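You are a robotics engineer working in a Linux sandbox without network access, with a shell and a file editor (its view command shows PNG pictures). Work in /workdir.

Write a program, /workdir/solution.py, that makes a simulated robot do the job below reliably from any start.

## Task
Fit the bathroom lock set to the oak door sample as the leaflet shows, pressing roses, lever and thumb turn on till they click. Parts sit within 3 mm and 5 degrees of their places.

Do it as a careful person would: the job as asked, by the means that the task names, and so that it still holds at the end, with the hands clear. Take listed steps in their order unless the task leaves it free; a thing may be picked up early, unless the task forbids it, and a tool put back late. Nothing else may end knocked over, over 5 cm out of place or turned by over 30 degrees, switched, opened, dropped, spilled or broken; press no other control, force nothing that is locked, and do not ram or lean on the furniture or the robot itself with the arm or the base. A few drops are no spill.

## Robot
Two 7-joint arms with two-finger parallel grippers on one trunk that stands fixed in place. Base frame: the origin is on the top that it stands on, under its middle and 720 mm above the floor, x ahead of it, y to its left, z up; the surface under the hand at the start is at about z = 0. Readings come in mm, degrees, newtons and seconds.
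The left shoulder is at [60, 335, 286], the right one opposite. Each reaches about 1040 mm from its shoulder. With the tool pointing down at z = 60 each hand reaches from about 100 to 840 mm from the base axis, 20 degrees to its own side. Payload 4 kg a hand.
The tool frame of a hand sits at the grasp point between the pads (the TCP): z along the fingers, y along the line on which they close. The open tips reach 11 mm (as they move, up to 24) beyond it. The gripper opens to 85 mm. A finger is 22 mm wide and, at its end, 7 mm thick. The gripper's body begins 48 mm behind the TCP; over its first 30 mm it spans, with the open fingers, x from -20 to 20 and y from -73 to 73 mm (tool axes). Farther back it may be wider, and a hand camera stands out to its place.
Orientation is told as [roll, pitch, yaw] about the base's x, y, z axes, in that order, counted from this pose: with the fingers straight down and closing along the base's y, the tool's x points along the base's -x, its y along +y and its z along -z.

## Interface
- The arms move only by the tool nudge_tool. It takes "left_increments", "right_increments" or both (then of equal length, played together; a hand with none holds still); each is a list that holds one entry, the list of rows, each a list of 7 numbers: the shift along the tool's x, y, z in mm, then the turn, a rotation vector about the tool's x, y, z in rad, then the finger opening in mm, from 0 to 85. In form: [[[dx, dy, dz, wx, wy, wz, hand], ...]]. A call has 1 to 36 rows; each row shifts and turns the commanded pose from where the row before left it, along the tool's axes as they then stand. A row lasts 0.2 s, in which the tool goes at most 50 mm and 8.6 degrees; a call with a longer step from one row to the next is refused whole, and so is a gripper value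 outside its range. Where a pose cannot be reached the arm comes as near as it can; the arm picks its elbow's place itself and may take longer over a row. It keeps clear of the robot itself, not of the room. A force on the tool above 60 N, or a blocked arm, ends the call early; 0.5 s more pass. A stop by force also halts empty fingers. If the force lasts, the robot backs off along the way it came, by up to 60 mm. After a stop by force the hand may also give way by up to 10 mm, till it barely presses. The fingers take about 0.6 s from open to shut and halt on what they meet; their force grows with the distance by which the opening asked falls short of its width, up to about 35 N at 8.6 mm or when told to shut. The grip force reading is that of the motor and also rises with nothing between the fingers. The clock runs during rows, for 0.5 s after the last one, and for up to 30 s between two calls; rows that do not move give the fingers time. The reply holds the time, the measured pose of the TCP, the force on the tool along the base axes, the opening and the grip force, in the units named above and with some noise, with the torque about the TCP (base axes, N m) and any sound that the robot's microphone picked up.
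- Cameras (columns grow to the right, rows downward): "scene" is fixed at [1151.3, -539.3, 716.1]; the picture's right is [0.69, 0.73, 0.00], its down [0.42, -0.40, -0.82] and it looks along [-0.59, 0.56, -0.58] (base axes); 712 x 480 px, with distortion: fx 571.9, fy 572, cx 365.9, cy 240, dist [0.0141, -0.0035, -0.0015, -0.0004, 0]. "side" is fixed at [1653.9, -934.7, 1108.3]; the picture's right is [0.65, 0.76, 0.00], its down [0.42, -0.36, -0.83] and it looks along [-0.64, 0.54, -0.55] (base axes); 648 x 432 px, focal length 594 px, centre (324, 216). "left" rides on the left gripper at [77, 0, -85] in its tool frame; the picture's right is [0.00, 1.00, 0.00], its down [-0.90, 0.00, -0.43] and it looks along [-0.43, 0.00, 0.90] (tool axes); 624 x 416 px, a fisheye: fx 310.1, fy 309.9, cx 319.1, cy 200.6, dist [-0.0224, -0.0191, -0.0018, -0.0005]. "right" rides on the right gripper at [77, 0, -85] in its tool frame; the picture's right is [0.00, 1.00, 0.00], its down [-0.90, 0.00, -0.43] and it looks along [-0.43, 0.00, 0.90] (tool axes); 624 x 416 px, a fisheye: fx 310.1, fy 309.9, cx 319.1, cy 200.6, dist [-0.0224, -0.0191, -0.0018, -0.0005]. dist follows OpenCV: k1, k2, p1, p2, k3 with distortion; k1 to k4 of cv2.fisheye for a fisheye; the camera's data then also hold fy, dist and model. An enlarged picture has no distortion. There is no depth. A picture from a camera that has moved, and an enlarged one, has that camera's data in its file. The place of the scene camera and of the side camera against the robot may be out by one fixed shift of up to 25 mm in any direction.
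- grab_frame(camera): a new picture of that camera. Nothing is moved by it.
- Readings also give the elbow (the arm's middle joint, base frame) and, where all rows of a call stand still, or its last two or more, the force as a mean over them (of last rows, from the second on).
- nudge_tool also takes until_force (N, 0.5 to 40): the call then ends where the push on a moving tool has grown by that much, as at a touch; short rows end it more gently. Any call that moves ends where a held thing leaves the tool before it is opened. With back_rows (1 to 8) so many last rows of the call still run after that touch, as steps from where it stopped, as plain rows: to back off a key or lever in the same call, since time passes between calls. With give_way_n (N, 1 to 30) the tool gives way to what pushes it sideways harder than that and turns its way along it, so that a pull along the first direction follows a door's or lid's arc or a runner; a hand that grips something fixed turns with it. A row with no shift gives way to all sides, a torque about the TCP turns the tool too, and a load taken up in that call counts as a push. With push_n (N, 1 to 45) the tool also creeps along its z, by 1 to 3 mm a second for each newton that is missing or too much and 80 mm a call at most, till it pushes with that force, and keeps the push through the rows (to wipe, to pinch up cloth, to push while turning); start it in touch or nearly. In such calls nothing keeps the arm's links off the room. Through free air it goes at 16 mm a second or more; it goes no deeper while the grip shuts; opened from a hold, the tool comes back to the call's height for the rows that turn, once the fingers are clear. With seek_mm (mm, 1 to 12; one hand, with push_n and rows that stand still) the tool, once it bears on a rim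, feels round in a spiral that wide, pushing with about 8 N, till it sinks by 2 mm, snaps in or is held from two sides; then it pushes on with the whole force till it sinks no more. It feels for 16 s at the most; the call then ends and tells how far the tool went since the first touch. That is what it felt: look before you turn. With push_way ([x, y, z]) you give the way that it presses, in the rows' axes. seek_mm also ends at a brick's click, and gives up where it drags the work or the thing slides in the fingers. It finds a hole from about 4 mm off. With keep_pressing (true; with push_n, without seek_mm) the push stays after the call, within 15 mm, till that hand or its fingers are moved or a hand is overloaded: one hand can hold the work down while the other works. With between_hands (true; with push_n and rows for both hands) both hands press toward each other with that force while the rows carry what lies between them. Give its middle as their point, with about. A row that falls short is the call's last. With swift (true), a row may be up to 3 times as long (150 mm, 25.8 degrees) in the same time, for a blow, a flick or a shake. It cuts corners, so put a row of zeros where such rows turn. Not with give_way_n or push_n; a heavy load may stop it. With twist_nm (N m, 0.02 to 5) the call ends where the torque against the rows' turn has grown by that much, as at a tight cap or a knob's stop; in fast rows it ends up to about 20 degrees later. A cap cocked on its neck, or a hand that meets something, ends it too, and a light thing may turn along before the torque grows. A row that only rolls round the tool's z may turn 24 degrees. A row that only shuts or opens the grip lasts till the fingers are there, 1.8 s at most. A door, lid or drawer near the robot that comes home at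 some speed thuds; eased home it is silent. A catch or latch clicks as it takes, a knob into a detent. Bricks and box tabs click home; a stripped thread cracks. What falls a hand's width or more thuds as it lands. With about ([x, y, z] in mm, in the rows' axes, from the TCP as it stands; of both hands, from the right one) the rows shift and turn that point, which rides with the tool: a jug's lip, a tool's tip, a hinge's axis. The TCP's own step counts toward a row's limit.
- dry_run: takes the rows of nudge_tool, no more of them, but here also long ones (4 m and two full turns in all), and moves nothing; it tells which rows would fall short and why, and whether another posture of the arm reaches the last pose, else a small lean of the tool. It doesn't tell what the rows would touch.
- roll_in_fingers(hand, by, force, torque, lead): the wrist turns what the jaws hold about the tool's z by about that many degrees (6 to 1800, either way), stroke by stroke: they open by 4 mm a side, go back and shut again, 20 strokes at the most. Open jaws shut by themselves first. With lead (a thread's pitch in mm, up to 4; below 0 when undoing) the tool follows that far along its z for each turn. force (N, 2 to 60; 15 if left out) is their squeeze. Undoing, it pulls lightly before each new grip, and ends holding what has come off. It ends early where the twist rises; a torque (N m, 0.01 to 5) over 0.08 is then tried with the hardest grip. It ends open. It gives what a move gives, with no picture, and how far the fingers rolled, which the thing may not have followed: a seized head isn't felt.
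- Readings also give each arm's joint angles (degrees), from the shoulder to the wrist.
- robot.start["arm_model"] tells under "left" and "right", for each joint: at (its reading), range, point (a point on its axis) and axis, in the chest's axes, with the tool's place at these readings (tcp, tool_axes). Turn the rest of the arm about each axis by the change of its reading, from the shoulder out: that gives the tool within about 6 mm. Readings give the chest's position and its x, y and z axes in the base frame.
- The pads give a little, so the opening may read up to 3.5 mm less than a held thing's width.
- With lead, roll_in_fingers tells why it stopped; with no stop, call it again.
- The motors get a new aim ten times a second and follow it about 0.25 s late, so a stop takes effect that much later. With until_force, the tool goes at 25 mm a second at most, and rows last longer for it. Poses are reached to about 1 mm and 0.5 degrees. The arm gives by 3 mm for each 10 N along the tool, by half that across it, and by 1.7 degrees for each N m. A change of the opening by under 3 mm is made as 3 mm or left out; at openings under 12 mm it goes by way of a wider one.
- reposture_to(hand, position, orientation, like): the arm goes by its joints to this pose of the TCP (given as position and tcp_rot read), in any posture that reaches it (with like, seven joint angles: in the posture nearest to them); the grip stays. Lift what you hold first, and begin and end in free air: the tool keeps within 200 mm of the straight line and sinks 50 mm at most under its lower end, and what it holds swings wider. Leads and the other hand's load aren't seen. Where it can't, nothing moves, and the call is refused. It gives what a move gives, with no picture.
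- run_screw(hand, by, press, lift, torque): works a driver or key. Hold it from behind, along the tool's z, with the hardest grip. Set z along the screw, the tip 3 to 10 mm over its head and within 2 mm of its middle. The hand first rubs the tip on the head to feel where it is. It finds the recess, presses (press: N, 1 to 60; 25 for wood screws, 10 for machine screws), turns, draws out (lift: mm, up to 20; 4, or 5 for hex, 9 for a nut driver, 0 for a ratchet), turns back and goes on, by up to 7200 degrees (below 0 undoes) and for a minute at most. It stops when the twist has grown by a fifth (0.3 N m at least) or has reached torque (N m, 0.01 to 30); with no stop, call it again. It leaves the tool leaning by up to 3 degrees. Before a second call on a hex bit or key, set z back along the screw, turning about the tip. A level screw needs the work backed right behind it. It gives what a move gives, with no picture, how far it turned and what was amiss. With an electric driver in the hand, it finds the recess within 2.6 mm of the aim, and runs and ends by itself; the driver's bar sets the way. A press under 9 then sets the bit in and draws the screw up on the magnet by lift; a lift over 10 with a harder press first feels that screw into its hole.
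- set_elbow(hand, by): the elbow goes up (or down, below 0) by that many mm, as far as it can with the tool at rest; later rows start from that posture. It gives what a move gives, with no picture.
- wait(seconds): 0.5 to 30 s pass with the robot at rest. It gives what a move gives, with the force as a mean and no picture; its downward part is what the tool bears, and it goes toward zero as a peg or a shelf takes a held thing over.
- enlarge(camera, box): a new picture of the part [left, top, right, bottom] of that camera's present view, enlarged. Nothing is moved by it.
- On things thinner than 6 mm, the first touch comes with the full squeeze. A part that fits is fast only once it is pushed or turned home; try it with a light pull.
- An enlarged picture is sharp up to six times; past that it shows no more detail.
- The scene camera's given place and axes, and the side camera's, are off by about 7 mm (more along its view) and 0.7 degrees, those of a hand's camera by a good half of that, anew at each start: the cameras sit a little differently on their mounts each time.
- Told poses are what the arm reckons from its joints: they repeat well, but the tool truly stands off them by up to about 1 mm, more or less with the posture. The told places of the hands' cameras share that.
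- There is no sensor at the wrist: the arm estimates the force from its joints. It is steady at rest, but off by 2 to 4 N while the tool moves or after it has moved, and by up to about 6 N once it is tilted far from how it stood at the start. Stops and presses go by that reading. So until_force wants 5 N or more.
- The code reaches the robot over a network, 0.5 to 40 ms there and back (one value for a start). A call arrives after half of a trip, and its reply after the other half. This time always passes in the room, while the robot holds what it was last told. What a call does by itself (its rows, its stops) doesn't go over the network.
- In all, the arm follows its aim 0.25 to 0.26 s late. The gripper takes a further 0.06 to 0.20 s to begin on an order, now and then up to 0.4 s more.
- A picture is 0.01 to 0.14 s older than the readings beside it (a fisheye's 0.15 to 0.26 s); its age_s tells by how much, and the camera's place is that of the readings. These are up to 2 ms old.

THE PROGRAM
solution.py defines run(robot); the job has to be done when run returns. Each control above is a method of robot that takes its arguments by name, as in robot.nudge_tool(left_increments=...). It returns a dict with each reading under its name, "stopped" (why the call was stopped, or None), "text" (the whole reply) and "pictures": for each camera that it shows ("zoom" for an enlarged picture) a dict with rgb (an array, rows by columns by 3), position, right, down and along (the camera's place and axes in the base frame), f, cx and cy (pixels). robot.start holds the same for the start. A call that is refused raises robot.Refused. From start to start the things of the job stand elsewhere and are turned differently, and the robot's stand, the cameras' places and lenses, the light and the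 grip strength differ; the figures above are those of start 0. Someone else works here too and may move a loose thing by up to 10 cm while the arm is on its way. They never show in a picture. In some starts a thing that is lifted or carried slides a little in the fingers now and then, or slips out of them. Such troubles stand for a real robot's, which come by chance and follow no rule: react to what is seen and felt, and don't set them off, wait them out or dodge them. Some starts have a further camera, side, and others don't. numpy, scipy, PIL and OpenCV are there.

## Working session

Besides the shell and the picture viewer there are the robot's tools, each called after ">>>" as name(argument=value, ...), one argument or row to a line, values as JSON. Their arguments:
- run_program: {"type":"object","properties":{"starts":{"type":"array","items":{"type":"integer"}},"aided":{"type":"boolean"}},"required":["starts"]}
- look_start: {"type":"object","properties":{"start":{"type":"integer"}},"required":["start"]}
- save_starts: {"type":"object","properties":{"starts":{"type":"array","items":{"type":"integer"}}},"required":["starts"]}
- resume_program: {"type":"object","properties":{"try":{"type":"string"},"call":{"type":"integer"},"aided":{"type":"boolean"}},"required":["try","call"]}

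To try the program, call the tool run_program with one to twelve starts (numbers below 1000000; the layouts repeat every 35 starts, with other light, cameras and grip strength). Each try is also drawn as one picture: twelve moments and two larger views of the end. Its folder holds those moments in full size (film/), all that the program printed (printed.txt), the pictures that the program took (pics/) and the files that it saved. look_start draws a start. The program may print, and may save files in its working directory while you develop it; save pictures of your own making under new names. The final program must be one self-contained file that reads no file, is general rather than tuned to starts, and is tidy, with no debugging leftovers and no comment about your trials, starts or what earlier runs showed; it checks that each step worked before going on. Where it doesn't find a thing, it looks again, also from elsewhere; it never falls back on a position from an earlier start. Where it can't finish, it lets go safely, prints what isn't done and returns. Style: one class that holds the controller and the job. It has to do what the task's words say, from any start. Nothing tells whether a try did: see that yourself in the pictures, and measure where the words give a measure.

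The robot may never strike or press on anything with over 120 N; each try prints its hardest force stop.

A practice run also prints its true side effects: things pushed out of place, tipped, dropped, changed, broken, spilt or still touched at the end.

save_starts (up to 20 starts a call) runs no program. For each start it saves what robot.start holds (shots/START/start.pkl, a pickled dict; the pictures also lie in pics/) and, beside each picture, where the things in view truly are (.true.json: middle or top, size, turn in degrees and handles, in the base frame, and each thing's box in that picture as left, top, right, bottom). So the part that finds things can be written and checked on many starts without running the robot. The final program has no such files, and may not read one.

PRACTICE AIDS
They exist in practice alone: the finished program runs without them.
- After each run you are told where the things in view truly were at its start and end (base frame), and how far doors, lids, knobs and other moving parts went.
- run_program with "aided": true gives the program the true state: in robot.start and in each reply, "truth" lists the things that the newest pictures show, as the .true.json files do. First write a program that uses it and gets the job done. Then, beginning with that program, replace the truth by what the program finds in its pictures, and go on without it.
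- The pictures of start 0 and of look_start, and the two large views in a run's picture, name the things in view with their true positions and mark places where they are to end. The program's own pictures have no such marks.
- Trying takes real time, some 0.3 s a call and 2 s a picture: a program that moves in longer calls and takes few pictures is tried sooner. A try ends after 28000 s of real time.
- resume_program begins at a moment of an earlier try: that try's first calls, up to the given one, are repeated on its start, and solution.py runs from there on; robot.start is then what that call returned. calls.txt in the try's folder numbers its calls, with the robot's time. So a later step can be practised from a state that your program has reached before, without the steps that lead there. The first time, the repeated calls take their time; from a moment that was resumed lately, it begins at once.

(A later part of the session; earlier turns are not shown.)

>>> run_program(
  starts=[70,71,72,73,74,76,77,78,79,80,81,82],
)

```text
start 70: the program ran to its end; ended at 872 s after 457 calls; force stops 0; side effects: none; picture: runs/046_start70/film.png
truly, at the start (base frame, mm): tubular latch middle [304.0, -29.0, 11.0], turned 103.0 degrees; thick spindle middle [105.0, 115.0, 46.0], turned 0.0 degrees; tubular bolt middle [168.0, -47.0, 10.0], turned 21.0 degrees; thin spindle middle [105.0, 50.0, 42.0], turned 0.0 degrees; door rose middle [780.0, -72.0, 9.0], turned 76.0 degrees; door rose middle [635.0, 165.0, 10.0], turned -174.0 degrees; lever handle middle [724.0, 96.0, 24.0], turned 8.0 degrees; thumb turn middle [488.0, -36.0, 10.0], turned 153.0 degrees
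truly, at the end (base frame, mm): tubular latch middle [385.0, 81.0, 44.0], turned 0.0 degrees; thick spindle middle [385.0, 107.0, 52.0], turned 0.0 degrees; tubular bolt middle [470.0, 86.0, 44.0], turned 0.0 degrees; thin spindle middle [470.0, 107.0, 48.0], turned -90.0 degrees; door rose middle [385.0, 107.0, 66.0], turned -180.0 degrees; door rose middle [470.0, 107.0, 66.0], turned 179.0 degrees; lever handle middle [385.0, 159.0, 95.0], turned 0.0 degrees; thumb turn middle [470.0, 107.0, 87.0], turned -180.0 degrees; step ladder middle [430.0, 650.0, 175.0], turned 90.0 degrees
The lock set is fitted.

start 71: the program ran to its end; ended at 896 s after 460 calls; force stops 0; side effects: none; picture: runs/046_start71/film.png
truly, at the start (base frame, mm): tubular latch middle [417.0, -88.0, 11.0], turned 147.0 degrees; thick spindle middle [155.0, 115.0, 46.0], turned 0.0 degrees; tubular bolt middle [225.0, -121.0, 10.0], turned -108.0 degrees; thin spindle middle [155.0, 50.0, 42.0], turned 0.0 degrees; door rose middle [540.0, -60.0, 9.0], turned 18.0 degrees; door rose middle [675.0, 120.0, 14.0], turned 0.0 degrees; lever handle middle [803.0, -2.0, 23.0], turned -89.0 degrees; thumb turn middle [683.0, -42.0, 10.0], turned -45.0 degrees; lock set leaflet middle [793.0, 280.0, 133.0], turned -4.0 degrees
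truly, at the end (base frame, mm): tubular latch middle [435.0, 81.0, 44.0], turned 0.0 degrees; thick spindle middle [435.0, 107.0, 52.0], turned 0.0 degrees; tubular bolt middle [520.0, 85.0, 44.0], turned 0.0 degrees; thin spindle middle [520.0, 107.0, 48.0], turned 90.0 degrees; door rose middle [435.0, 107.0, 66.0], turned 180.0 degrees; door rose middle [520.0, 107.0, 66.0], turned 0.0 degrees; lever handle middle [435.0, 159.0, 95.0], turned 0.0 degrees; thumb turn middle [520.0, 107.0, 87.0], turned 180.0 degrees; step ladder middle [480.0, 650.0, 175.0], turned 90.0 degrees
The lock set is fitted.

start 72: the program ran to its end; ended at 1060 s after 544 calls; force stops 0; side effects: none; picture: runs/046_start72/film.png
truly, at the start (base frame, mm): tubular latch middle [291.0, -149.0, 11.0], turned 27.0 degrees; thick spindle middle [155.0, 115.0, 46.0], turned 0.0 degrees; tubular bolt middle [311.0, 96.0, 20.0], turned 94.0 degrees; thin spindle middle [155.0, 50.0, 42.0], turned 0.0 degrees; door rose middle [541.0, 23.0, 9.0], turned -160.0 degrees; door rose middle [583.0, -162.0, 9.0], turned -67.0 degrees; lever handle middle [901.0, 42.0, 10.0], turned 73.0 degrees; thumb turn middle [617.0, -57.0, 10.0], turned -161.0 degrees
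truly, at the end (base frame, mm): tubular latch middle [435.0, 81.0, 44.0], turned 0.0 degrees; thick spindle middle [435.0, 107.0, 52.0], turned 180.0 degrees; tubular bolt middle [520.0, 86.0, 44.0], turned 0.0 degrees; thin spindle middle [520.0, 107.0, 48.0], turned 0.0 degrees; door rose middle [520.0, 107.0, 66.0], turned 180.0 degrees; door rose middle [435.0, 107.0, 66.0], turned 0.0 degrees; lever handle middle [435.0, 159.0, 95.0], turned 0.0 degrees; thumb turn middle [520.0, 107.0, 87.0], turned 180.0 degrees; step ladder middle [480.0, 650.0, 175.0], turned 90.0 degrees
bolt: the bolt has slipped out of the fingers
thick spindle: the thick spindle has slipped out of the fingers
The lock set is fitted.

start 73: the program ran to its end; ended at 877 s after 450 calls; force stops 0; side effects: none; picture: runs/046_start73/film.png
truly, at the start (base frame, mm): tubular latch middle [118.0, -37.0, 11.0], turned 87.0 degrees; thick spindle middle [105.0, 115.0, 46.0], turned 0.0 degrees; tubular bolt middle [235.0, 152.0, 13.0], turned 0.0 degrees; thin spindle middle [105.0, 50.0, 42.0], turned 0.0 degrees; door rose middle [442.0, 211.0, 9.0], turned 151.0 degrees; door rose middle [463.0, -100.0, 9.0], turned 89.0 degrees; lever handle middle [826.0, 125.0, 18.0], turned -76.0 degrees; thumb turn middle [639.0, 105.0, 24.0], turned 116.0 degrees; step ladder middle [430.0, 650.0, 175.0], turned 90.0 degrees; lock set leaflet middle [780.0, 307.0, 133.0], turned 0.0 degrees
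truly, at the end (base frame, mm): tubular latch middle [385.0, 81.0, 44.0], turned 0.0 degrees; thick spindle middle [385.0, 107.0, 52.0], turned -90.0 degrees; tubular bolt middle [470.0, 86.0, 44.0], turned 0.0 degrees; thin spindle middle [470.0, 107.0, 48.0], turned -90.0 degrees; door rose middle [470.0, 107.0, 66.0], turned 0.0 degrees; door rose middle [385.0, 107.0, 66.0], turned -180.0 degrees; lever handle middle [385.0, 159.0, 95.0], turned 0.0 degrees; thumb turn middle [470.0, 107.0, 87.0], turned -180.0 degrees; step ladder middle [430.0, 650.0, 175.0], turned 90.0 degrees
The lock set is fitted.

start 74: the program ran to its end; ended at 949 s after 490 calls; force stops 0; side effects: none; picture: runs/046_start74/film.png
truly, at the start (base frame, mm): tubular latch middle [551.0, -27.0, 11.0], turned 128.0 degrees; thick spindle middle [155.0, 115.0, 46.0], turned 0.0 degrees; tubular bolt middle [416.0, -46.0, 10.0], turned 7.0 degrees; thin spindle middle [155.0, 50.0, 42.0], turned 0.0 degrees; door rose middle [675.0, 35.0, 14.0], turned 0.0 degrees; door rose middle [718.0, -113.0, 9.0], turned -101.0 degrees; lever handle middle [833.0, 32.0, 21.0], turned -11.0 degrees; thumb turn middle [689.0, 103.0, 24.0], turned -70.0 degrees; lock set leaflet middle [779.0, 279.0, 133.0], turned -6.0 degrees; step ladder middle [480.0, 650.0, 175.0], turned 90.0 degrees
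truly, at the end (base frame, mm): tubular latch middle [435.0, 81.0, 44.0], turned 0.0 degrees; thick spindle middle [435.0, 107.0, 52.0], turned 0.0 degrees; tubular bolt middle [520.0, 86.0, 44.0], turned 0.0 degrees; thin spindle middle [520.0, 107.0, 48.0], turned 90.0 degrees; door rose middle [520.0, 107.0, 66.0], turned 0.0 degrees; door rose middle [435.0, 107.0, 66.0], turned 0.0 degrees; lever handle middle [435.0, 159.0, 95.0], turned 0.0 degrees; thumb turn middle [520.0, 107.0, 87.0], turned 180.0 degrees; step ladder middle [480.0, 650.0, 175.0], turned 90.0 degrees
bolt: the bolt has slipped out of the fingers
The lock set is fitted.

start 76: the program ran to its end; ended at 917 s after 471 calls; force stops 0; side effects: none; picture: runs/046_start76/film.png
truly, at the start (base frame, mm): tubular latch middle [251.0, -41.0, 11.0], turned -48.0 degrees; thick spindle middle [105.0, 115.0, 46.0], turned 0.0 degrees; tubular bolt middle [270.0, 146.0, 14.0], turned 15.0 degrees; thin spindle middle [105.0, 50.0, 42.0], turned 0.0 degrees; door rose middle [364.0, 210.0, 9.0], turned -20.0 degrees; door rose middle [637.0, -129.0, 9.0], turned 2.0 degrees; lever handle middle [671.0, 44.0, 24.0], turned -106.0 degrees; thumb turn middle [495.0, -45.0, 10.0], turned -21.0 degrees; step ladder middle [430.0, 650.0, 175.0], turned 90.0 degrees; lock set leaflet middle [755.0, 285.0, 133.0], turned -2.0 degrees
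truly, at the end (base frame, mm): tubular latch middle [385.0, 81.0, 44.0], turned 0.0 degrees; thick spindle middle [385.0, 107.0, 52.0], turned 0.0 degrees; tubular bolt middle [470.0, 86.0, 44.0], turned 0.0 degrees; thin spindle middle [470.0, 107.0, 48.0], turned -90.0 degrees; door rose middle [385.0, 107.0, 66.0], turned 0.0 degrees; door rose middle [470.0, 107.0, 66.0], turned -180.0 degrees; lever handle middle [384.0, 159.0, 95.0], turned 1.0 degrees; thumb turn middle [470.0, 107.0, 87.0], turned -180.0 degrees; step ladder middle [430.0, 650.0, 175.0], turned 90.0 degrees
The lock set is fitted.

start 77: the program ran to its end; ended at 952 s after 472 calls; force stops 0; side effects: none; picture: runs/046_start77/film.png
truly, at the start (base frame, mm): tubular latch middle [303.0, 62.0, 22.0], turned 105.0 degrees; thick spindle middle [155.0, 115.0, 46.0], turned 0.0 degrees; tubular bolt middle [167.0, 171.0, 13.0], turned -82.0 degrees; thin spindle middle [155.0, 50.0, 42.0], turned 0.0 degrees; door rose middle [494.0, -12.0, 9.0], turned -103.0 degrees; door rose middle [423.0, -117.0, 9.0], turned -140.0 degrees; lever handle middle [849.0, 142.0, 17.0], turned 59.0 degrees; thumb turn middle [689.0, -66.0, 10.0], turned -87.0 degrees; step ladder middle [480.0, 650.0, 175.0], turned 90.0 degrees
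truly, at the end (base frame, mm): tubular latch middle [435.0, 81.0, 44.0], turned 0.0 degrees; thick spindle middle [435.0, 107.0, 52.0], turned -90.0 degrees; tubular bolt middle [520.0, 85.0, 44.0], turned 0.0 degrees; thin spindle middle [520.0, 107.0, 48.0], turned 90.0 degrees; door rose middle [435.0, 107.0, 66.0], turned 0.0 degrees; door rose middle [520.0, 107.0, 66.0], turned -180.0 degrees; lever handle middle [435.0, 159.0, 95.0], turned 0.0 degrees; thumb turn middle [520.0, 107.0, 87.0], turned -180.0 degrees; step ladder middle [480.0, 650.0, 175.0], turned 90.0 degrees
The lock set is fitted.

start 78: the program ran to its end; ended at 983 s after 511 calls; force stops 0; side effects: none; picture: runs/046_start78/film.png
truly, at the start (base frame, mm): tubular latch middle [357.0, -54.0, 11.0], turned -92.0 degrees; thick spindle middle [155.0, 115.0, 46.0], turned 0.0 degrees; tubular bolt middle [282.0, 286.0, 10.0], turned 93.0 degrees; thin spindle middle [155.0, 50.0, 42.0], turned 0.0 degrees; door rose middle [500.0, -36.0, 9.0], turned 81.0 degrees; door rose middle [680.0, -138.0, 9.0], turned 110.0 degrees; lever handle middle [847.0, 61.0, 14.0], turned -12.0 degrees; thumb turn middle [663.0, 46.0, 24.0], turned -160.0 degrees; step ladder middle [480.0, 650.0, 175.0], turned 90.0 degrees; lock set leaflet middle [846.0, 277.0, 133.0], turned -3.0 degrees
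truly, at the end (base frame, mm): tubular latch middle [435.0, 81.0, 44.0], turned 0.0 degrees; thick spindle middle [435.0, 107.0, 52.0], turned 0.0 degrees; tubular bolt middle [520.0, 86.0, 44.0], turned 0.0 degrees; thin spindle middle [520.0, 107.0, 48.0], turned 90.0 degrees; door rose middle [520.0, 107.0, 66.0], turned -179.0 degrees; door rose middle [435.0, 107.0, 66.0], turned 1.0 degrees; lever handle middle [435.0, 159.0, 95.0], turned 0.0 degrees; thumb turn middle [520.0, 107.0, 87.0], turned -180.0 degrees; step ladder middle [480.0, 650.0, 175.0], turned 90.0 degrees
latch: the latch has slipped out of the fingers
latch: the latch has slipped out of the fingers
bolt: the bolt has slipped out of the fingers
bolt: the bolt has slipped out of the fingers
The lock set is fitted.

start 79: the program ran to its end; ended at 1037 s after 532 calls; force stops 0; side effects: none; picture: runs/046_start79/film.png
truly, at the start (base frame, mm): tubular latch middle [108.0, -54.0, 11.0], turned 31.0 degrees; thick spindle middle [155.0, 115.0, 46.0], turned 0.0 degrees; tubular bolt middle [505.0, -23.0, 10.0], turned -171.0 degrees; thin spindle middle [155.0, 50.0, 42.0], turned 0.0 degrees; door rose middle [602.0, -148.0, 9.0], turned 157.0 degrees; door rose middle [587.0, -51.0, 9.0], turned -122.0 degrees; lever handle middle [798.0, 120.0, 17.0], turned 88.0 degrees; thumb turn middle [678.0, 101.0, 24.0], turned 139.0 degrees
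truly, at the end (base frame, mm): tubular latch middle [435.0, 81.0, 44.0], turned 0.0 degrees; thick spindle middle [435.0, 107.0, 52.0], turned -90.0 degrees; tubular bolt middle [520.0, 86.0, 44.0], turned 0.0 degrees; thin spindle middle [520.0, 107.0, 48.0], turned 90.0 degrees; door rose middle [435.0, 107.0, 66.0], turned -180.0 degrees; door rose middle [520.0, 107.0, 66.0], turned 0.0 degrees; lever handle middle [435.0, 159.0, 95.0], turned 0.0 degrees; thumb turn middle [520.0, 107.0, 87.0], turned 0.0 degrees; step ladder middle [480.0, 650.0, 175.0], turned 90.0 degrees
second rose: the second rose has slipped out of the fingers
thumb turn: the thumb turn has slipped out of the fingers
thumb turn: it is no longer where it was
The lock set is fitted.

start 80: the program ran to its end; ended at 904 s after 452 calls; force stops 0; side effects: none; picture: runs/046_start80/film.png
truly, at the start (base frame, mm): tubular latch middle [551.0, -64.0, 11.0], turned -75.0 degrees; thick spindle middle [155.0, 115.0, 46.0], turned 0.0 degrees; tubular bolt middle [298.0, 210.0, 10.0], turned 92.0 degrees; thin spindle middle [155.0, 50.0, 42.0], turned 0.0 degrees; door rose middle [653.0, -112.0, 9.0], turned 174.0 degrees; door rose middle [436.0, -36.0, 9.0], turned -46.0 degrees; lever handle middle [829.0, -92.0, 10.0], turned -78.0 degrees; thumb turn middle [739.0, 96.0, 24.0], turned 118.0 degrees
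truly, at the end (base frame, mm): tubular latch middle [435.0, 81.0, 44.0], turned 0.0 degrees; thick spindle middle [435.0, 107.0, 52.0], turned -90.0 degrees; tubular bolt middle [520.0, 85.0, 44.0], turned 0.0 degrees; thin spindle middle [520.0, 107.0, 48.0], turned 90.0 degrees; door rose middle [435.0, 107.0, 66.0], turned 179.0 degrees; door rose middle [520.0, 107.0, 66.0], turned 0.0 degrees; lever handle middle [435.0, 159.0, 95.0], turned 0.0 degrees; thumb turn middle [520.0, 107.0, 87.0], turned -180.0 degrees; step ladder middle [480.0, 650.0, 175.0], turned 90.0 degrees
The lock set is fitted.

start 81: the program ran to its end; ended at 1042 s after 539 calls; force stops 0; side effects: none; picture: runs/046_start81/film.png
truly, at the start (base frame, mm): tubular latch middle [434.0, -48.0, 11.0], turned 153.0 degrees; thick spindle middle [155.0, 115.0, 46.0], turned 0.0 degrees; tubular bolt middle [427.0, 217.0, 10.0], turned 62.0 degrees; thin spindle middle [155.0, 50.0, 42.0], turned 0.0 degrees; door rose middle [608.0, 31.0, 9.0], turned 106.0 degrees; door rose middle [674.0, -93.0, 9.0], turned 143.0 degrees; lever handle middle [813.0, 132.0, 24.0], turned 87.0 degrees; thumb turn middle [856.0, 16.0, 10.0], turned 45.0 degrees; step ladder middle [480.0, 650.0, 175.0], turned 90.0 degrees; lock set leaflet middle [815.0, 303.0, 133.0], turned -3.0 degrees
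truly, at the end (base frame, mm): tubular latch middle [435.0, 81.0, 44.0], turned 0.0 degrees; thick spindle middle [435.0, 107.0, 52.0], turned 0.0 degrees; tubular bolt middle [520.0, 86.0, 44.0], turned 0.0 degrees; thin spindle middle [520.0, 107.0, 48.0], turned 90.0 degrees; door rose middle [520.0, 107.0, 66.0], turned 1.0 degrees; door rose middle [435.0, 107.0, 66.0], turned -180.0 degrees; lever handle middle [435.0, 159.0, 95.0], turned 0.0 degrees; thumb turn middle [520.0, 107.0, 87.0], turned 180.0 degrees; step ladder middle [480.0, 650.0, 175.0], turned 90.0 degrees
latch: the latch has slipped out of the fingers
latch: it is no longer where it was
thick spindle: the thick spindle has slipped out of the fingers
thumb turn: the fingers cannot get at the thumb turn
The lock set is fitted.

start 82: the program ran to its end; ended at 1260 s after 628 calls; force stops 0; side effects: none; picture: runs/046_start82/film.png
truly, at the start (base frame, mm): tubular latch middle [326.0, -121.0, 11.0], turned 23.0 degrees; thick spindle middle [155.0, 115.0, 46.0], turned 0.0 degrees; tubular bolt middle [487.0, -42.0, 10.0], turned -155.0 degrees; thin spindle middle [155.0, 50.0, 42.0], turned 0.0 degrees; door rose middle [789.0, -28.0, 9.0], turned 120.0 degrees; door rose middle [579.0, -21.0, 9.0], turned 108.0 degrees; lever handle middle [688.0, 116.0, 24.0], turned -160.0 degrees; thumb turn middle [417.0, -5.0, 10.0], turned 30.0 degrees
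truly, at the end (base frame, mm): tubular latch middle [435.0, 81.0, 44.0], turned 0.0 degrees; thick spindle middle [435.0, 107.0, 52.0], turned -90.0 degrees; tubular bolt middle [520.0, 86.0, 44.0], turned 1.0 degrees; thin spindle middle [520.0, 107.0, 48.0], turned 90.0 degrees; door rose middle [520.0, 107.0, 66.0], turned -180.0 degrees; door rose middle [435.0, 107.0, 66.0], turned 0.0 degrees; lever handle middle [435.0, 159.0, 95.0], turned 0.0 degrees; thumb turn middle [520.0, 107.0, 87.0], turned 180.0 degrees; step ladder middle [480.0, 650.0, 175.0], turned 90.0 degrees
first rose: the first rose has slipped out of the fingers
second rose: the second rose has slipped out of the fingers
second rose: the second rose has slipped out of the fingers
second rose: the second rose has slipped out of the fingers
The lock set is fitted.
```

View /workdir/runs/046_start81/film.png

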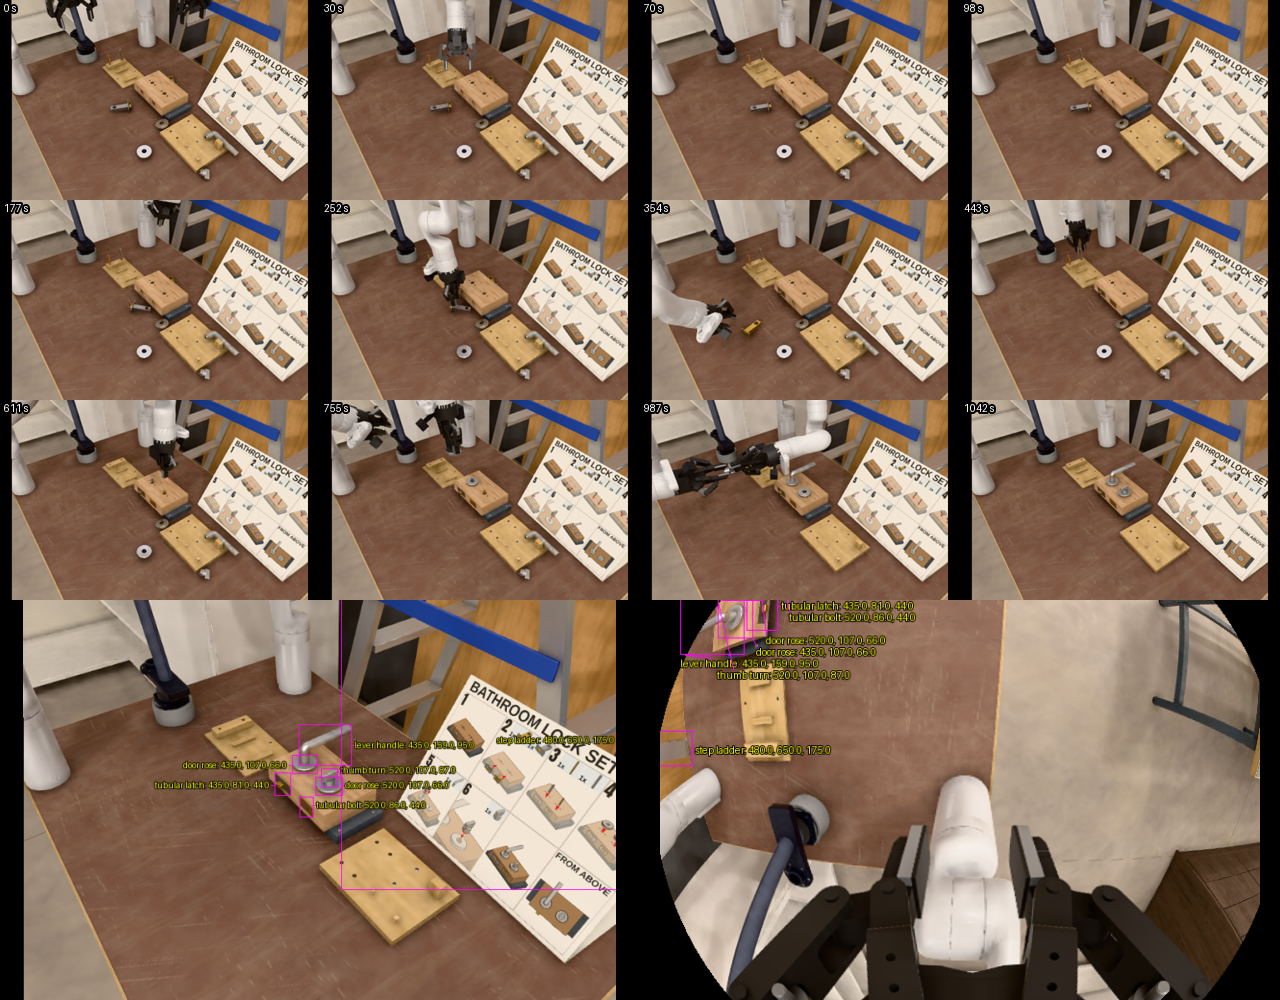

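```bash
cd /workdir; ls runs/046_start81 runs/046_start81/film; cat runs/046_start81/printed.txt; tail -75 runs/046_start81/calls.txt | cut -c1-160
```

```text
runs/046_start81:
calls.txt
film
film.png
pics
printed.txt
solution.py

runs/046_start81/film:
00_0s.png
01_30s.png
02_70s.png
03_98s.png
04_177s.png
05_252s.png
06_354s.png
07_443s.png
08_611s.png
09_755s.png
10_987s.png
11_1042s.png
latch: the latch has slipped out of the fingers
latch: it is no longer where it was
thick spindle: the thick spindle has slipped out of the fingers
thumb turn: the fingers cannot get at the thumb turn
The lock set is fitted.
462 890.0 s wait
463 890.0 s enlarge
464 896.4 s nudge_tool
465 897.2 s nudge_tool
466 898.3 s nudge_tool
467 899.0 s nudge_tool
468 900.5 s nudge_tool
469 902.6 s nudge_tool
470 905.5 s nudge_tool
471 906.8 s nudge_tool
472 908.7 s nudge_tool
473 912.1 s reposture_to
474 916.2 s reposture_to
475 917.3 s wait
476 917.3 s enlarge
477 920.9 s reposture_to
478 921.9 s wait
479 921.9 s enlarge
480 932.2 s reposture_to
481 936.8 s reposture_to
482 937.8 s wait
483 937.8 s enlarge
484 941.8 s reposture_to
485 942.8 s wait
486 942.8 s enlarge
487 949.5 s reposture_to
488 954.4 s reposture_to
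489 955.4 s wait
490 955.4 s enlarge
491 956.5 s nudge_tool
492 958.2 s nudge_tool
493 961.2 s nudge_tool
494 962.4 s nudge_tool
495 964.2 s nudge_tool
496 965.0 s nudge_tool
497 968.6 s reposture_to
498 970.9 s reposture_to
499 975.8 s reposture_to
500 976.8 s wait
501 976.8 s enlarge
502 977.8 s wait
503 977.8 s enlarge
504 983.7 s nudge_tool
505 984.7 s nudge_tool
506 987.2 s nudge_tool
507 988.3 s nudge_tool
508 989.4 s nudge_tool
509 991.1 s nudge_tool
510 994.7 s reposture_to
511 997.7 s reposture_to
512 1000.6 s reposture_to
513 1001.5 s nudge_tool
514 1006.6 s reposture_to
515 1008.0 s reposture_to
516 1009.0 s wait
517 1009.0 s enlarge
518 1010.1 s wait
519 1010.1 s enlarge
520 1015.8 s nudge_tool
521 1016.8 s wait
522 1016.8 s enlarge
523 1017.9 s wait
524 1017.9 s enlarge
525 1023.0 s nudge_tool
526 1023.7 s nudge_tool
527 1024.8 s nudge_tool
528 1025.5 s nudge_tool
529 1026.6 s nudge_tool
530 1028.5 s nudge_tool
531 1031.3 s nudge_tool
532 1032.2 s nudge_tool
533 1033.4 s nudge_tool
534 1036.5 s reposture_to
535 1039.2 s reposture_to
536 1041.7 s reposture_to
```

>>> run_program(
  starts=[83,84,85,86,87,88,89,90,91,92,93,94],
)

```text
start 83: the program ran to its end; ended at 917 s after 477 calls; force stops 0; side effects: none; picture: runs/047_start83/film.png
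truly, at the start (base frame, mm): tubular latch middle [267.0, -180.0, 11.0], turned -69.0 degrees; thick spindle middle [155.0, 115.0, 46.0], turned 0.0 degrees; tubular bolt middle [277.0, 265.0, 10.0], turned -4.0 degrees; thin spindle middle [155.0, 50.0, 42.0], turned 0.0 degrees; door rose middle [532.0, -57.0, 9.0], turned -18.0 degrees; door rose middle [618.0, -59.0, 9.0], turned 100.0 degrees; lever handle middle [795.0, 120.0, 17.0], turned 89.0 degrees; thumb turn middle [645.0, 75.0, 24.0], turned -90.0 degrees; step ladder middle [480.0, 650.0, 175.0], turned 90.0 degrees
truly, at the end (base frame, mm): tubular latch middle [435.0, 81.0, 44.0], turned 0.0 degrees; thick spindle middle [435.0, 107.0, 52.0], turned -90.0 degrees; tubular bolt middle [520.0, 86.0, 44.0], turned 0.0 degrees; thin spindle middle [520.0, 107.0, 48.0], turned 90.0 degrees; door rose middle [435.0, 107.0, 66.0], turned 0.0 degrees; door rose middle [520.0, 107.0, 66.0], turned 180.0 degrees; lever handle middle [435.0, 159.0, 95.0], turned 0.0 degrees; thumb turn middle [520.0, 107.0, 87.0], turned -179.0 degrees; step ladder middle [480.0, 650.0, 175.0], turned 90.0 degrees
second rose: the right hand was stopped: stopped in row 2 (right hand): the held thing left the tool; the commanded pose is now the measured one
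The lock set is fitted.

start 84: the program ran to its end; ended at 665 s after 297 calls; force stops 0; side effects: none; picture: runs/047_start84/film.png
truly, at the start (base frame, mm): tubular latch middle [385.0, -119.0, 11.0], turned -85.0 degrees; thick spindle middle [155.0, 115.0, 46.0], turned 0.0 degrees; tubular bolt middle [65.0, 139.0, 10.0], turned -28.0 degrees; thin spindle middle [155.0, 50.0, 42.0], turned 0.0 degrees; door rose middle [507.0, -26.0, 9.0], turned 46.0 degrees; door rose middle [474.0, 207.0, 9.0], turned 12.0 degrees; lever handle middle [754.0, 130.0, 24.0], turned 100.0 degrees; thumb turn middle [727.0, -36.0, 10.0], turned -132.0 degrees; lock set leaflet middle [748.0, 305.0, 133.0], turned -1.0 degrees; step ladder middle [480.0, 650.0, 175.0], turned 90.0 degrees
truly, at the end (base frame, mm): tubular latch middle [435.0, 81.0, 44.0], turned 0.0 degrees; thick spindle middle [337.0, 101.0, 4.0], turned -79.0 degrees; tubular bolt middle [520.0, 86.0, 44.0], turned 0.0 degrees; thin spindle middle [155.0, 50.0, 42.0], turned 0.0 degrees; door rose middle [507.0, -26.0, 9.0], turned 46.0 degrees; door rose middle [474.0, 207.0, 9.0], turned 12.0 degrees; lever handle middle [754.0, 130.0, 24.0], turned 100.0 degrees; thumb turn middle [727.0, -36.0, 10.0], turned -132.0 degrees; step ladder middle [480.0, 650.0, 175.0], turned 90.0 degrees
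latch: the latch has slipped out of the fingers
thick spindle: the thick spindle has slipped out of the fingers
thick spindle: the fingers cannot get at the thick spindle
thick spindle: the fingers cannot get at the thick spindle
thick spindle: the fingers cannot get at the thick spindle
thick spindle: the fingers cannot get at the thick spindle
thick spindle: the fingers cannot get at the thick spindle
thick spindle: the fingers cannot get at the thick spindle
thick spindle: the fingers cannot get at the thick spindle
thick spindle: the fingers cannot get at the thick spindle
thick spindle: the fingers cannot get at the thick spindle
thick spindle: the fingers cannot get at the thick spindle
thick spindle: the fingers cannot get at the thick spindle
The thick spindle could not be fitted.
Not fitted: thick spindle, thin spindle, first rose, second rose, lever, thumb turn

start 85: the program ran to its end; ended at 1112 s after 570 calls; force stops 0; side effects: none; picture: runs/047_start85/film.png
truly, at the start (base frame, mm): tubular latch middle [347.0, -164.0, 11.0], turned 119.0 degrees; thick spindle middle [155.0, 115.0, 46.0], turned 0.0 degrees; tubular bolt middle [326.0, 193.0, 10.0], turned 2.0 degrees; thin spindle middle [155.0, 50.0, 42.0], turned 0.0 degrees; door rose middle [719.0, -34.0, 9.0], turned -106.0 degrees; door rose middle [398.0, -25.0, 9.0], turned -141.0 degrees; lever handle middle [813.0, 19.0, 17.0], turned 11.0 degrees; thumb turn middle [550.0, -27.0, 10.0], turned -95.0 degrees; step ladder middle [480.0, 650.0, 175.0], turned 90.0 degrees
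truly, at the end (base frame, mm): tubular latch middle [435.0, 81.0, 44.0], turned 0.0 degrees; thick spindle middle [435.0, 107.0, 52.0], turned 0.0 degrees; tubular bolt middle [520.0, 86.0, 44.0], turned 0.0 degrees; thin spindle middle [520.0, 107.0, 48.0], turned 90.0 degrees; door rose middle [435.0, 107.0, 66.0], turned -180.0 degrees; door rose middle [520.0, 107.0, 66.0], turned 0.0 degrees; lever handle middle [435.0, 159.0, 95.0], turned 0.0 degrees; thumb turn middle [520.0, 107.0, 87.0], turned -180.0 degrees; step ladder middle [480.0, 650.0, 175.0], turned 90.0 degrees
latch: the latch has slipped out of the fingers
first rose: the first rose has slipped out of the fingers
second rose: the second rose has slipped out of the fingers
The lock set is fitted.

start 86: the program ran to its end; ended at 1062 s after 528 calls; force stops 0; side effects: none; picture: runs/047_start86/film.png
truly, at the start (base frame, mm): tubular latch middle [240.0, -110.0, 11.0], turned -110.0 degrees; thick spindle middle [155.0, 115.0, 46.0], turned 0.0 degrees; tubular bolt middle [160.0, 291.0, 10.0], turned -163.0 degrees; thin spindle middle [155.0, 50.0, 42.0], turned 0.0 degrees; door rose middle [511.0, -16.0, 9.0], turned -156.0 degrees; door rose middle [547.0, -135.0, 9.0], turned -50.0 degrees; lever handle middle [829.0, 83.0, 24.0], turned 98.0 degrees; thumb turn middle [710.0, 169.0, 13.0], turned 72.0 degrees; step ladder middle [480.0, 650.0, 175.0], turned 90.0 degrees
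truly, at the end (base frame, mm): tubular latch middle [435.0, 81.0, 44.0], turned 0.0 degrees; thick spindle middle [435.0, 107.0, 52.0], turned -90.0 degrees; tubular bolt middle [520.0, 85.0, 44.0], turned 0.0 degrees; thin spindle middle [520.0, 107.0, 48.0], turned 90.0 degrees; door rose middle [435.0, 107.0, 66.0], turned 179.0 degrees; door rose middle [520.0, 107.0, 66.0], turned 0.0 degrees; lever handle middle [435.0, 159.0, 95.0], turned 0.0 degrees; thumb turn middle [520.0, 107.0, 87.0], turned 0.0 degrees; step ladder middle [480.0, 650.0, 175.0], turned 90.0 degrees
second rose: it has shifted in the fingers
The lock set is fitted.

start 87: the program ran to its end; ended at 908 s after 475 calls; force stops 0; side effects: none; picture: runs/047_start87/film.png
truly, at the start (base frame, mm): tubular latch middle [367.0, -127.0, 11.0], turned -46.0 degrees; thick spindle middle [205.0, 115.0, 46.0], turned 0.0 degrees; tubular bolt middle [246.0, 218.0, 10.0], turned 119.0 degrees; thin spindle middle [205.0, 50.0, 42.0], turned 0.0 degrees; door rose middle [577.0, -17.0, 9.0], turned -108.0 degrees; door rose middle [807.0, -55.0, 9.0], turned -82.0 degrees; lever handle middle [802.0, 103.0, 24.0], turned 56.0 degrees; thumb turn middle [681.0, -50.0, 10.0], turned 71.0 degrees
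truly, at the end (base frame, mm): tubular latch middle [485.0, 81.0, 44.0], turned 0.0 degrees; thick spindle middle [485.0, 107.0, 52.0], turned -90.0 degrees; tubular bolt middle [570.0, 85.0, 44.0], turned 0.0 degrees; thin spindle middle [570.0, 107.0, 48.0], turned 90.0 degrees; door rose middle [485.0, 107.0, 66.0], turned 0.0 degrees; door rose middle [570.0, 107.0, 66.0], turned 0.0 degrees; lever handle middle [485.0, 159.0, 95.0], turned 0.0 degrees; thumb turn middle [570.0, 107.0, 87.0], turned 180.0 degrees
The lock set is fitted.

start 88: the program ran to its end; ended at 1062 s after 523 calls; force stops 0; side effects: none; picture: runs/047_start88/film.png
truly, at the start (base frame, mm): tubular latch middle [405.0, 240.0, 11.0], turned 97.0 degrees; thick spindle middle [155.0, 115.0, 46.0], turned 0.0 degrees; tubular bolt middle [261.0, 37.0, 16.0], turned 36.0 degrees; thin spindle middle [155.0, 50.0, 42.0], turned 0.0 degrees; door rose middle [515.0, -113.0, 9.0], turned 114.0 degrees; door rose middle [846.0, 9.0, 10.0], turned 79.0 degrees; lever handle middle [901.0, 103.0, 11.0], turned 70.0 degrees; thumb turn middle [694.0, 112.0, 24.0], turned 65.0 degrees; step ladder middle [480.0, 650.0, 175.0], turned 90.0 degrees; lock set leaflet middle [787.0, 304.0, 133.0], turned -3.0 degrees
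truly, at the end (base frame, mm): tubular latch middle [435.0, 81.0, 44.0], turned 0.0 degrees; thick spindle middle [435.0, 107.0, 52.0], turned 0.0 degrees; tubular bolt middle [520.0, 85.0, 44.0], turned 0.0 degrees; thin spindle middle [520.0, 107.0, 48.0], turned 90.0 degrees; door rose middle [520.0, 107.0, 66.0], turned 0.0 degrees; door rose middle [435.0, 107.0, 66.0], turned 0.0 degrees; lever handle middle [435.0, 159.0, 95.0], turned 0.0 degrees; thumb turn middle [520.0, 107.0, 87.0], turned -180.0 degrees; step ladder middle [480.0, 650.0, 175.0], turned 90.0 degrees
first rose: the fingers did not get it
first rose: it is no longer where it was
The lock set is fitted.

start 89: the program ran to its end; ended at 915 s after 457 calls; force stops 0; side effects: none; picture: runs/047_start89/film.png
truly, at the start (base frame, mm): tubular latch middle [311.0, 182.0, 13.0], turned 42.0 degrees; thick spindle middle [155.0, 115.0, 46.0], turned 0.0 degrees; tubular bolt middle [312.0, -51.0, 10.0], turned 119.0 degrees; thin spindle middle [155.0, 50.0, 42.0], turned 0.0 degrees; door rose middle [461.0, -3.0, 9.0], turned 89.0 degrees; door rose middle [560.0, -59.0, 9.0], turned -145.0 degrees; lever handle middle [645.0, 73.0, 24.0], turned -61.0 degrees; thumb turn middle [814.0, 62.0, 24.0], turned 109.0 degrees; step ladder middle [480.0, 650.0, 175.0], turned 90.0 degrees
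truly, at the end (base frame, mm): tubular latch middle [435.0, 81.0, 44.0], turned 0.0 degrees; thick spindle middle [435.0, 107.0, 52.0], turned -90.0 degrees; tubular bolt middle [520.0, 86.0, 44.0], turned 0.0 degrees; thin spindle middle [520.0, 107.0, 48.0], turned 90.0 degrees; door rose middle [520.0, 107.0, 66.0], turned -1.0 degrees; door rose middle [435.0, 107.0, 66.0], turned 0.0 degrees; lever handle middle [435.0, 159.0, 95.0], turned 0.0 degrees; thumb turn middle [520.0, 107.0, 87.0], turned -180.0 degrees; step ladder middle [480.0, 650.0, 175.0], turned 90.0 degrees
The lock set is fitted.

start 90: the program ran to its end; ended at 954 s after 496 calls; force stops 0; side effects: none; picture: runs/047_start90/film.png
truly, at the start (base frame, mm): tubular latch middle [252.0, 99.0, 22.0], turned 122.0 degrees; thick spindle middle [105.0, 115.0, 46.0], turned 0.0 degrees; tubular bolt middle [208.0, 9.0, 13.0], turned 95.0 degrees; thin spindle middle [105.0, 50.0, 42.0], turned 0.0 degrees; door rose middle [307.0, -60.0, 9.0], turned -97.0 degrees; door rose middle [625.0, 120.0, 14.0], turned 0.0 degrees; lever handle middle [445.0, -58.0, 10.0], turned -123.0 degrees; thumb turn middle [845.0, 67.0, 10.0], turned -175.0 degrees; step ladder middle [430.0, 650.0, 175.0], turned 90.0 degrees
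truly, at the end (base frame, mm): tubular latch middle [385.0, 81.0, 44.0], turned 0.0 degrees; thick spindle middle [385.0, 107.0, 52.0], turned 0.0 degrees; tubular bolt middle [470.0, 86.0, 44.0], turned 0.0 degrees; thin spindle middle [470.0, 107.0, 48.0], turned -90.0 degrees; door rose middle [470.0, 107.0, 66.0], turned -180.0 degrees; door rose middle [385.0, 107.0, 66.0], turned 0.0 degrees; lever handle middle [385.0, 159.0, 95.0], turned 0.0 degrees; thumb turn middle [470.0, 107.0, 87.0], turned 0.0 degrees; step ladder middle [430.0, 650.0, 175.0], turned 90.0 degrees
lever: the lever has slipped out of the fingers
The lock set is fitted.

start 91: the program ran to its end; ended at 942 s after 479 calls; force stops 0; side effects: none; picture: runs/047_start91/film.png
truly, at the start (base frame, mm): tubular latch middle [444.0, -70.0, 11.0], turned 175.0 degrees; thick spindle middle [155.0, 115.0, 46.0], turned 0.0 degrees; tubular bolt middle [254.0, 171.0, 13.0], turned 147.0 degrees; thin spindle middle [155.0, 50.0, 42.0], turned 0.0 degrees; door rose middle [630.0, 51.0, 12.0], turned -90.0 degrees; door rose middle [533.0, -141.0, 9.0], turned -11.0 degrees; lever handle middle [789.0, 32.0, 24.0], turned 128.0 degrees; thumb turn middle [683.0, 129.0, 24.0], turned 160.0 degrees; step ladder middle [480.0, 650.0, 175.0], turned 90.0 degrees
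truly, at the end (base frame, mm): tubular latch middle [435.0, 81.0, 44.0], turned 0.0 degrees; thick spindle middle [435.0, 107.0, 52.0], turned -90.0 degrees; tubular bolt middle [520.0, 86.0, 44.0], turned 0.0 degrees; thin spindle middle [520.0, 107.0, 48.0], turned 90.0 degrees; door rose middle [520.0, 107.0, 66.0], turned 0.0 degrees; door rose middle [435.0, 107.0, 66.0], turned -180.0 degrees; lever handle middle [435.0, 159.0, 95.0], turned 0.0 degrees; thumb turn middle [520.0, 107.0, 87.0], turned 180.0 degrees; step ladder middle [480.0, 650.0, 175.0], turned 90.0 degrees
second rose: the second rose has slipped out of the fingers
The lock set is fitted.

start 92: the program ran to its end; ended at 956 s after 501 calls; force stops 0; side effects: none; picture: runs/047_start92/film.png
truly, at the start (base frame, mm): tubular latch middle [232.0, 286.0, 11.0], turned 6.0 degrees; thick spindle middle [120.0, 184.0, 46.0], turned -45.0 degrees; tubular bolt middle [170.0, -100.0, 10.0], turned 98.0 degrees; thin spindle middle [74.0, 138.0, 42.0], turned -45.0 degrees; door rose middle [483.0, 18.0, 9.0], turned -14.0 degrees; door rose middle [284.0, -162.0, 9.0], turned -46.0 degrees; lever handle middle [638.0, -341.0, 10.0], turned 93.0 degrees; thumb turn middle [518.0, -277.0, 24.0], turned -80.0 degrees; lock set leaflet middle [757.0, -169.0, 133.0], turned -46.0 degrees; step ladder middle [728.0, 332.0, 175.0], turned 45.0 degrees
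truly, at the end (base frame, mm): tubular latch middle [294.0, -38.0, 44.0], turned -45.0 degrees; thick spindle middle [313.0, -20.0, 52.0], turned -45.0 degrees; tubular bolt middle [358.0, -95.0, 44.0], turned -45.0 degrees; thin spindle middle [373.0, -80.0, 48.0], turned -135.0 degrees; door rose middle [313.0, -20.0, 66.0], turned -45.0 degrees; door rose middle [373.0, -80.0, 66.0], turned 134.0 degrees; lever handle middle [349.0, 17.0, 95.0], turned -45.0 degrees; thumb turn middle [373.0, -80.0, 87.0], turned -45.0 degrees
latch: it is no longer where it was
thumb turn: the thumb turn has slipped out of the fingers
The lock set is fitted.

start 93: the program ran to its end; ended at 976 s after 526 calls; force stops 0; side effects: none; picture: runs/047_start93/film.png
truly, at the start (base frame, mm): tubular latch middle [405.0, 277.0, 11.0], turned 29.0 degrees; thick spindle middle [155.0, 115.0, 46.0], turned 0.0 degrees; tubular bolt middle [261.0, 209.0, 10.0], turned -126.0 degrees; thin spindle middle [155.0, 50.0, 42.0], turned 0.0 degrees; door rose middle [492.0, -106.0, 9.0], turned -136.0 degrees; door rose middle [884.0, -18.0, 9.0], turned 115.0 degrees; lever handle middle [785.0, 216.0, 23.0], turned 90.0 degrees; thumb turn middle [497.0, 22.0, 10.0], turned -88.0 degrees; step ladder middle [480.0, 650.0, 175.0], turned 90.0 degrees
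truly, at the end (base frame, mm): tubular latch middle [435.0, 81.0, 44.0], turned 0.0 degrees; thick spindle middle [435.0, 107.0, 52.0], turned -90.0 degrees; tubular bolt middle [520.0, 86.0, 44.0], turned 0.0 degrees; thin spindle middle [520.0, 107.0, 48.0], turned 90.0 degrees; door rose middle [492.0, -106.0, 9.0], turned -136.0 degrees; door rose middle [884.0, -18.0, 9.0], turned 115.0 degrees; lever handle middle [785.0, 216.0, 23.0], turned 90.0 degrees; thumb turn middle [497.0, 22.0, 10.0], turned -88.0 degrees
bolt: the bolt has slipped out of the fingers
thin spindle: no hand can get behind the thin spindle
thin spindle: no hand can get behind the thin spindle
thin spindle: no hand can get behind the thin spindle
thin spindle: no hand can get behind the thin spindle
thin spindle: no hand can get behind the thin spindle
thin spindle: no hand can get behind the thin spindle
thin spindle: the thin spindle has slipped out of the fingers
thin spindle: no hand can get behind the thin spindle
thin spindle: no hand can get behind the thin spindle
thin spindle: no hand can get behind the thin spindle
thin spindle: no hand can get behind the thin spindle
thin spindle: no hand can get behind the thin spindle
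The thin spindle could not be fitted.
Not fitted: thin spindle, first rose, second rose, lever, thumb turn

start 94: the program ran to its end; ended at 1153 s after 574 calls; force stops 0; side effects: none; picture: runs/047_start94/film.png
truly, at the start (base frame, mm): tubular latch middle [232.0, -12.0, 13.0], turned 8.0 degrees; thick spindle middle [155.0, 115.0, 46.0], turned 0.0 degrees; tubular bolt middle [182.0, 201.0, 10.0], turned -87.0 degrees; thin spindle middle [155.0, 50.0, 42.0], turned 0.0 degrees; door rose middle [538.0, -5.0, 9.0], turned 102.0 degrees; door rose middle [466.0, 210.0, 9.0], turned -152.0 degrees; lever handle middle [882.0, -5.0, 10.0], turned 161.0 degrees; thumb turn middle [624.0, 151.0, 13.0], turned -180.0 degrees; step ladder middle [480.0, 650.0, 175.0], turned 90.0 degrees; lock set leaflet middle [831.0, 304.0, 133.0], turned 3.0 degrees
truly, at the end (base frame, mm): tubular latch middle [435.0, 81.0, 44.0], turned 0.0 degrees; thick spindle middle [435.0, 107.0, 52.0], turned -90.0 degrees; tubular bolt middle [520.0, 86.0, 44.0], turned 0.0 degrees; thin spindle middle [520.0, 107.0, 48.0], turned 90.0 degrees; door rose middle [435.0, 107.0, 66.0], turned -180.0 degrees; door rose middle [520.0, 107.0, 66.0], turned 180.0 degrees; lever handle middle [435.0, 159.0, 95.0], turned 0.0 degrees; thumb turn middle [520.0, 107.0, 87.0], turned -178.0 degrees; step ladder middle [480.0, 650.0, 175.0], turned 90.0 degrees
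latch: the latch has slipped out of the fingers
thumb turn: the thumb turn has slipped out of the fingers
The lock set is fitted.
```

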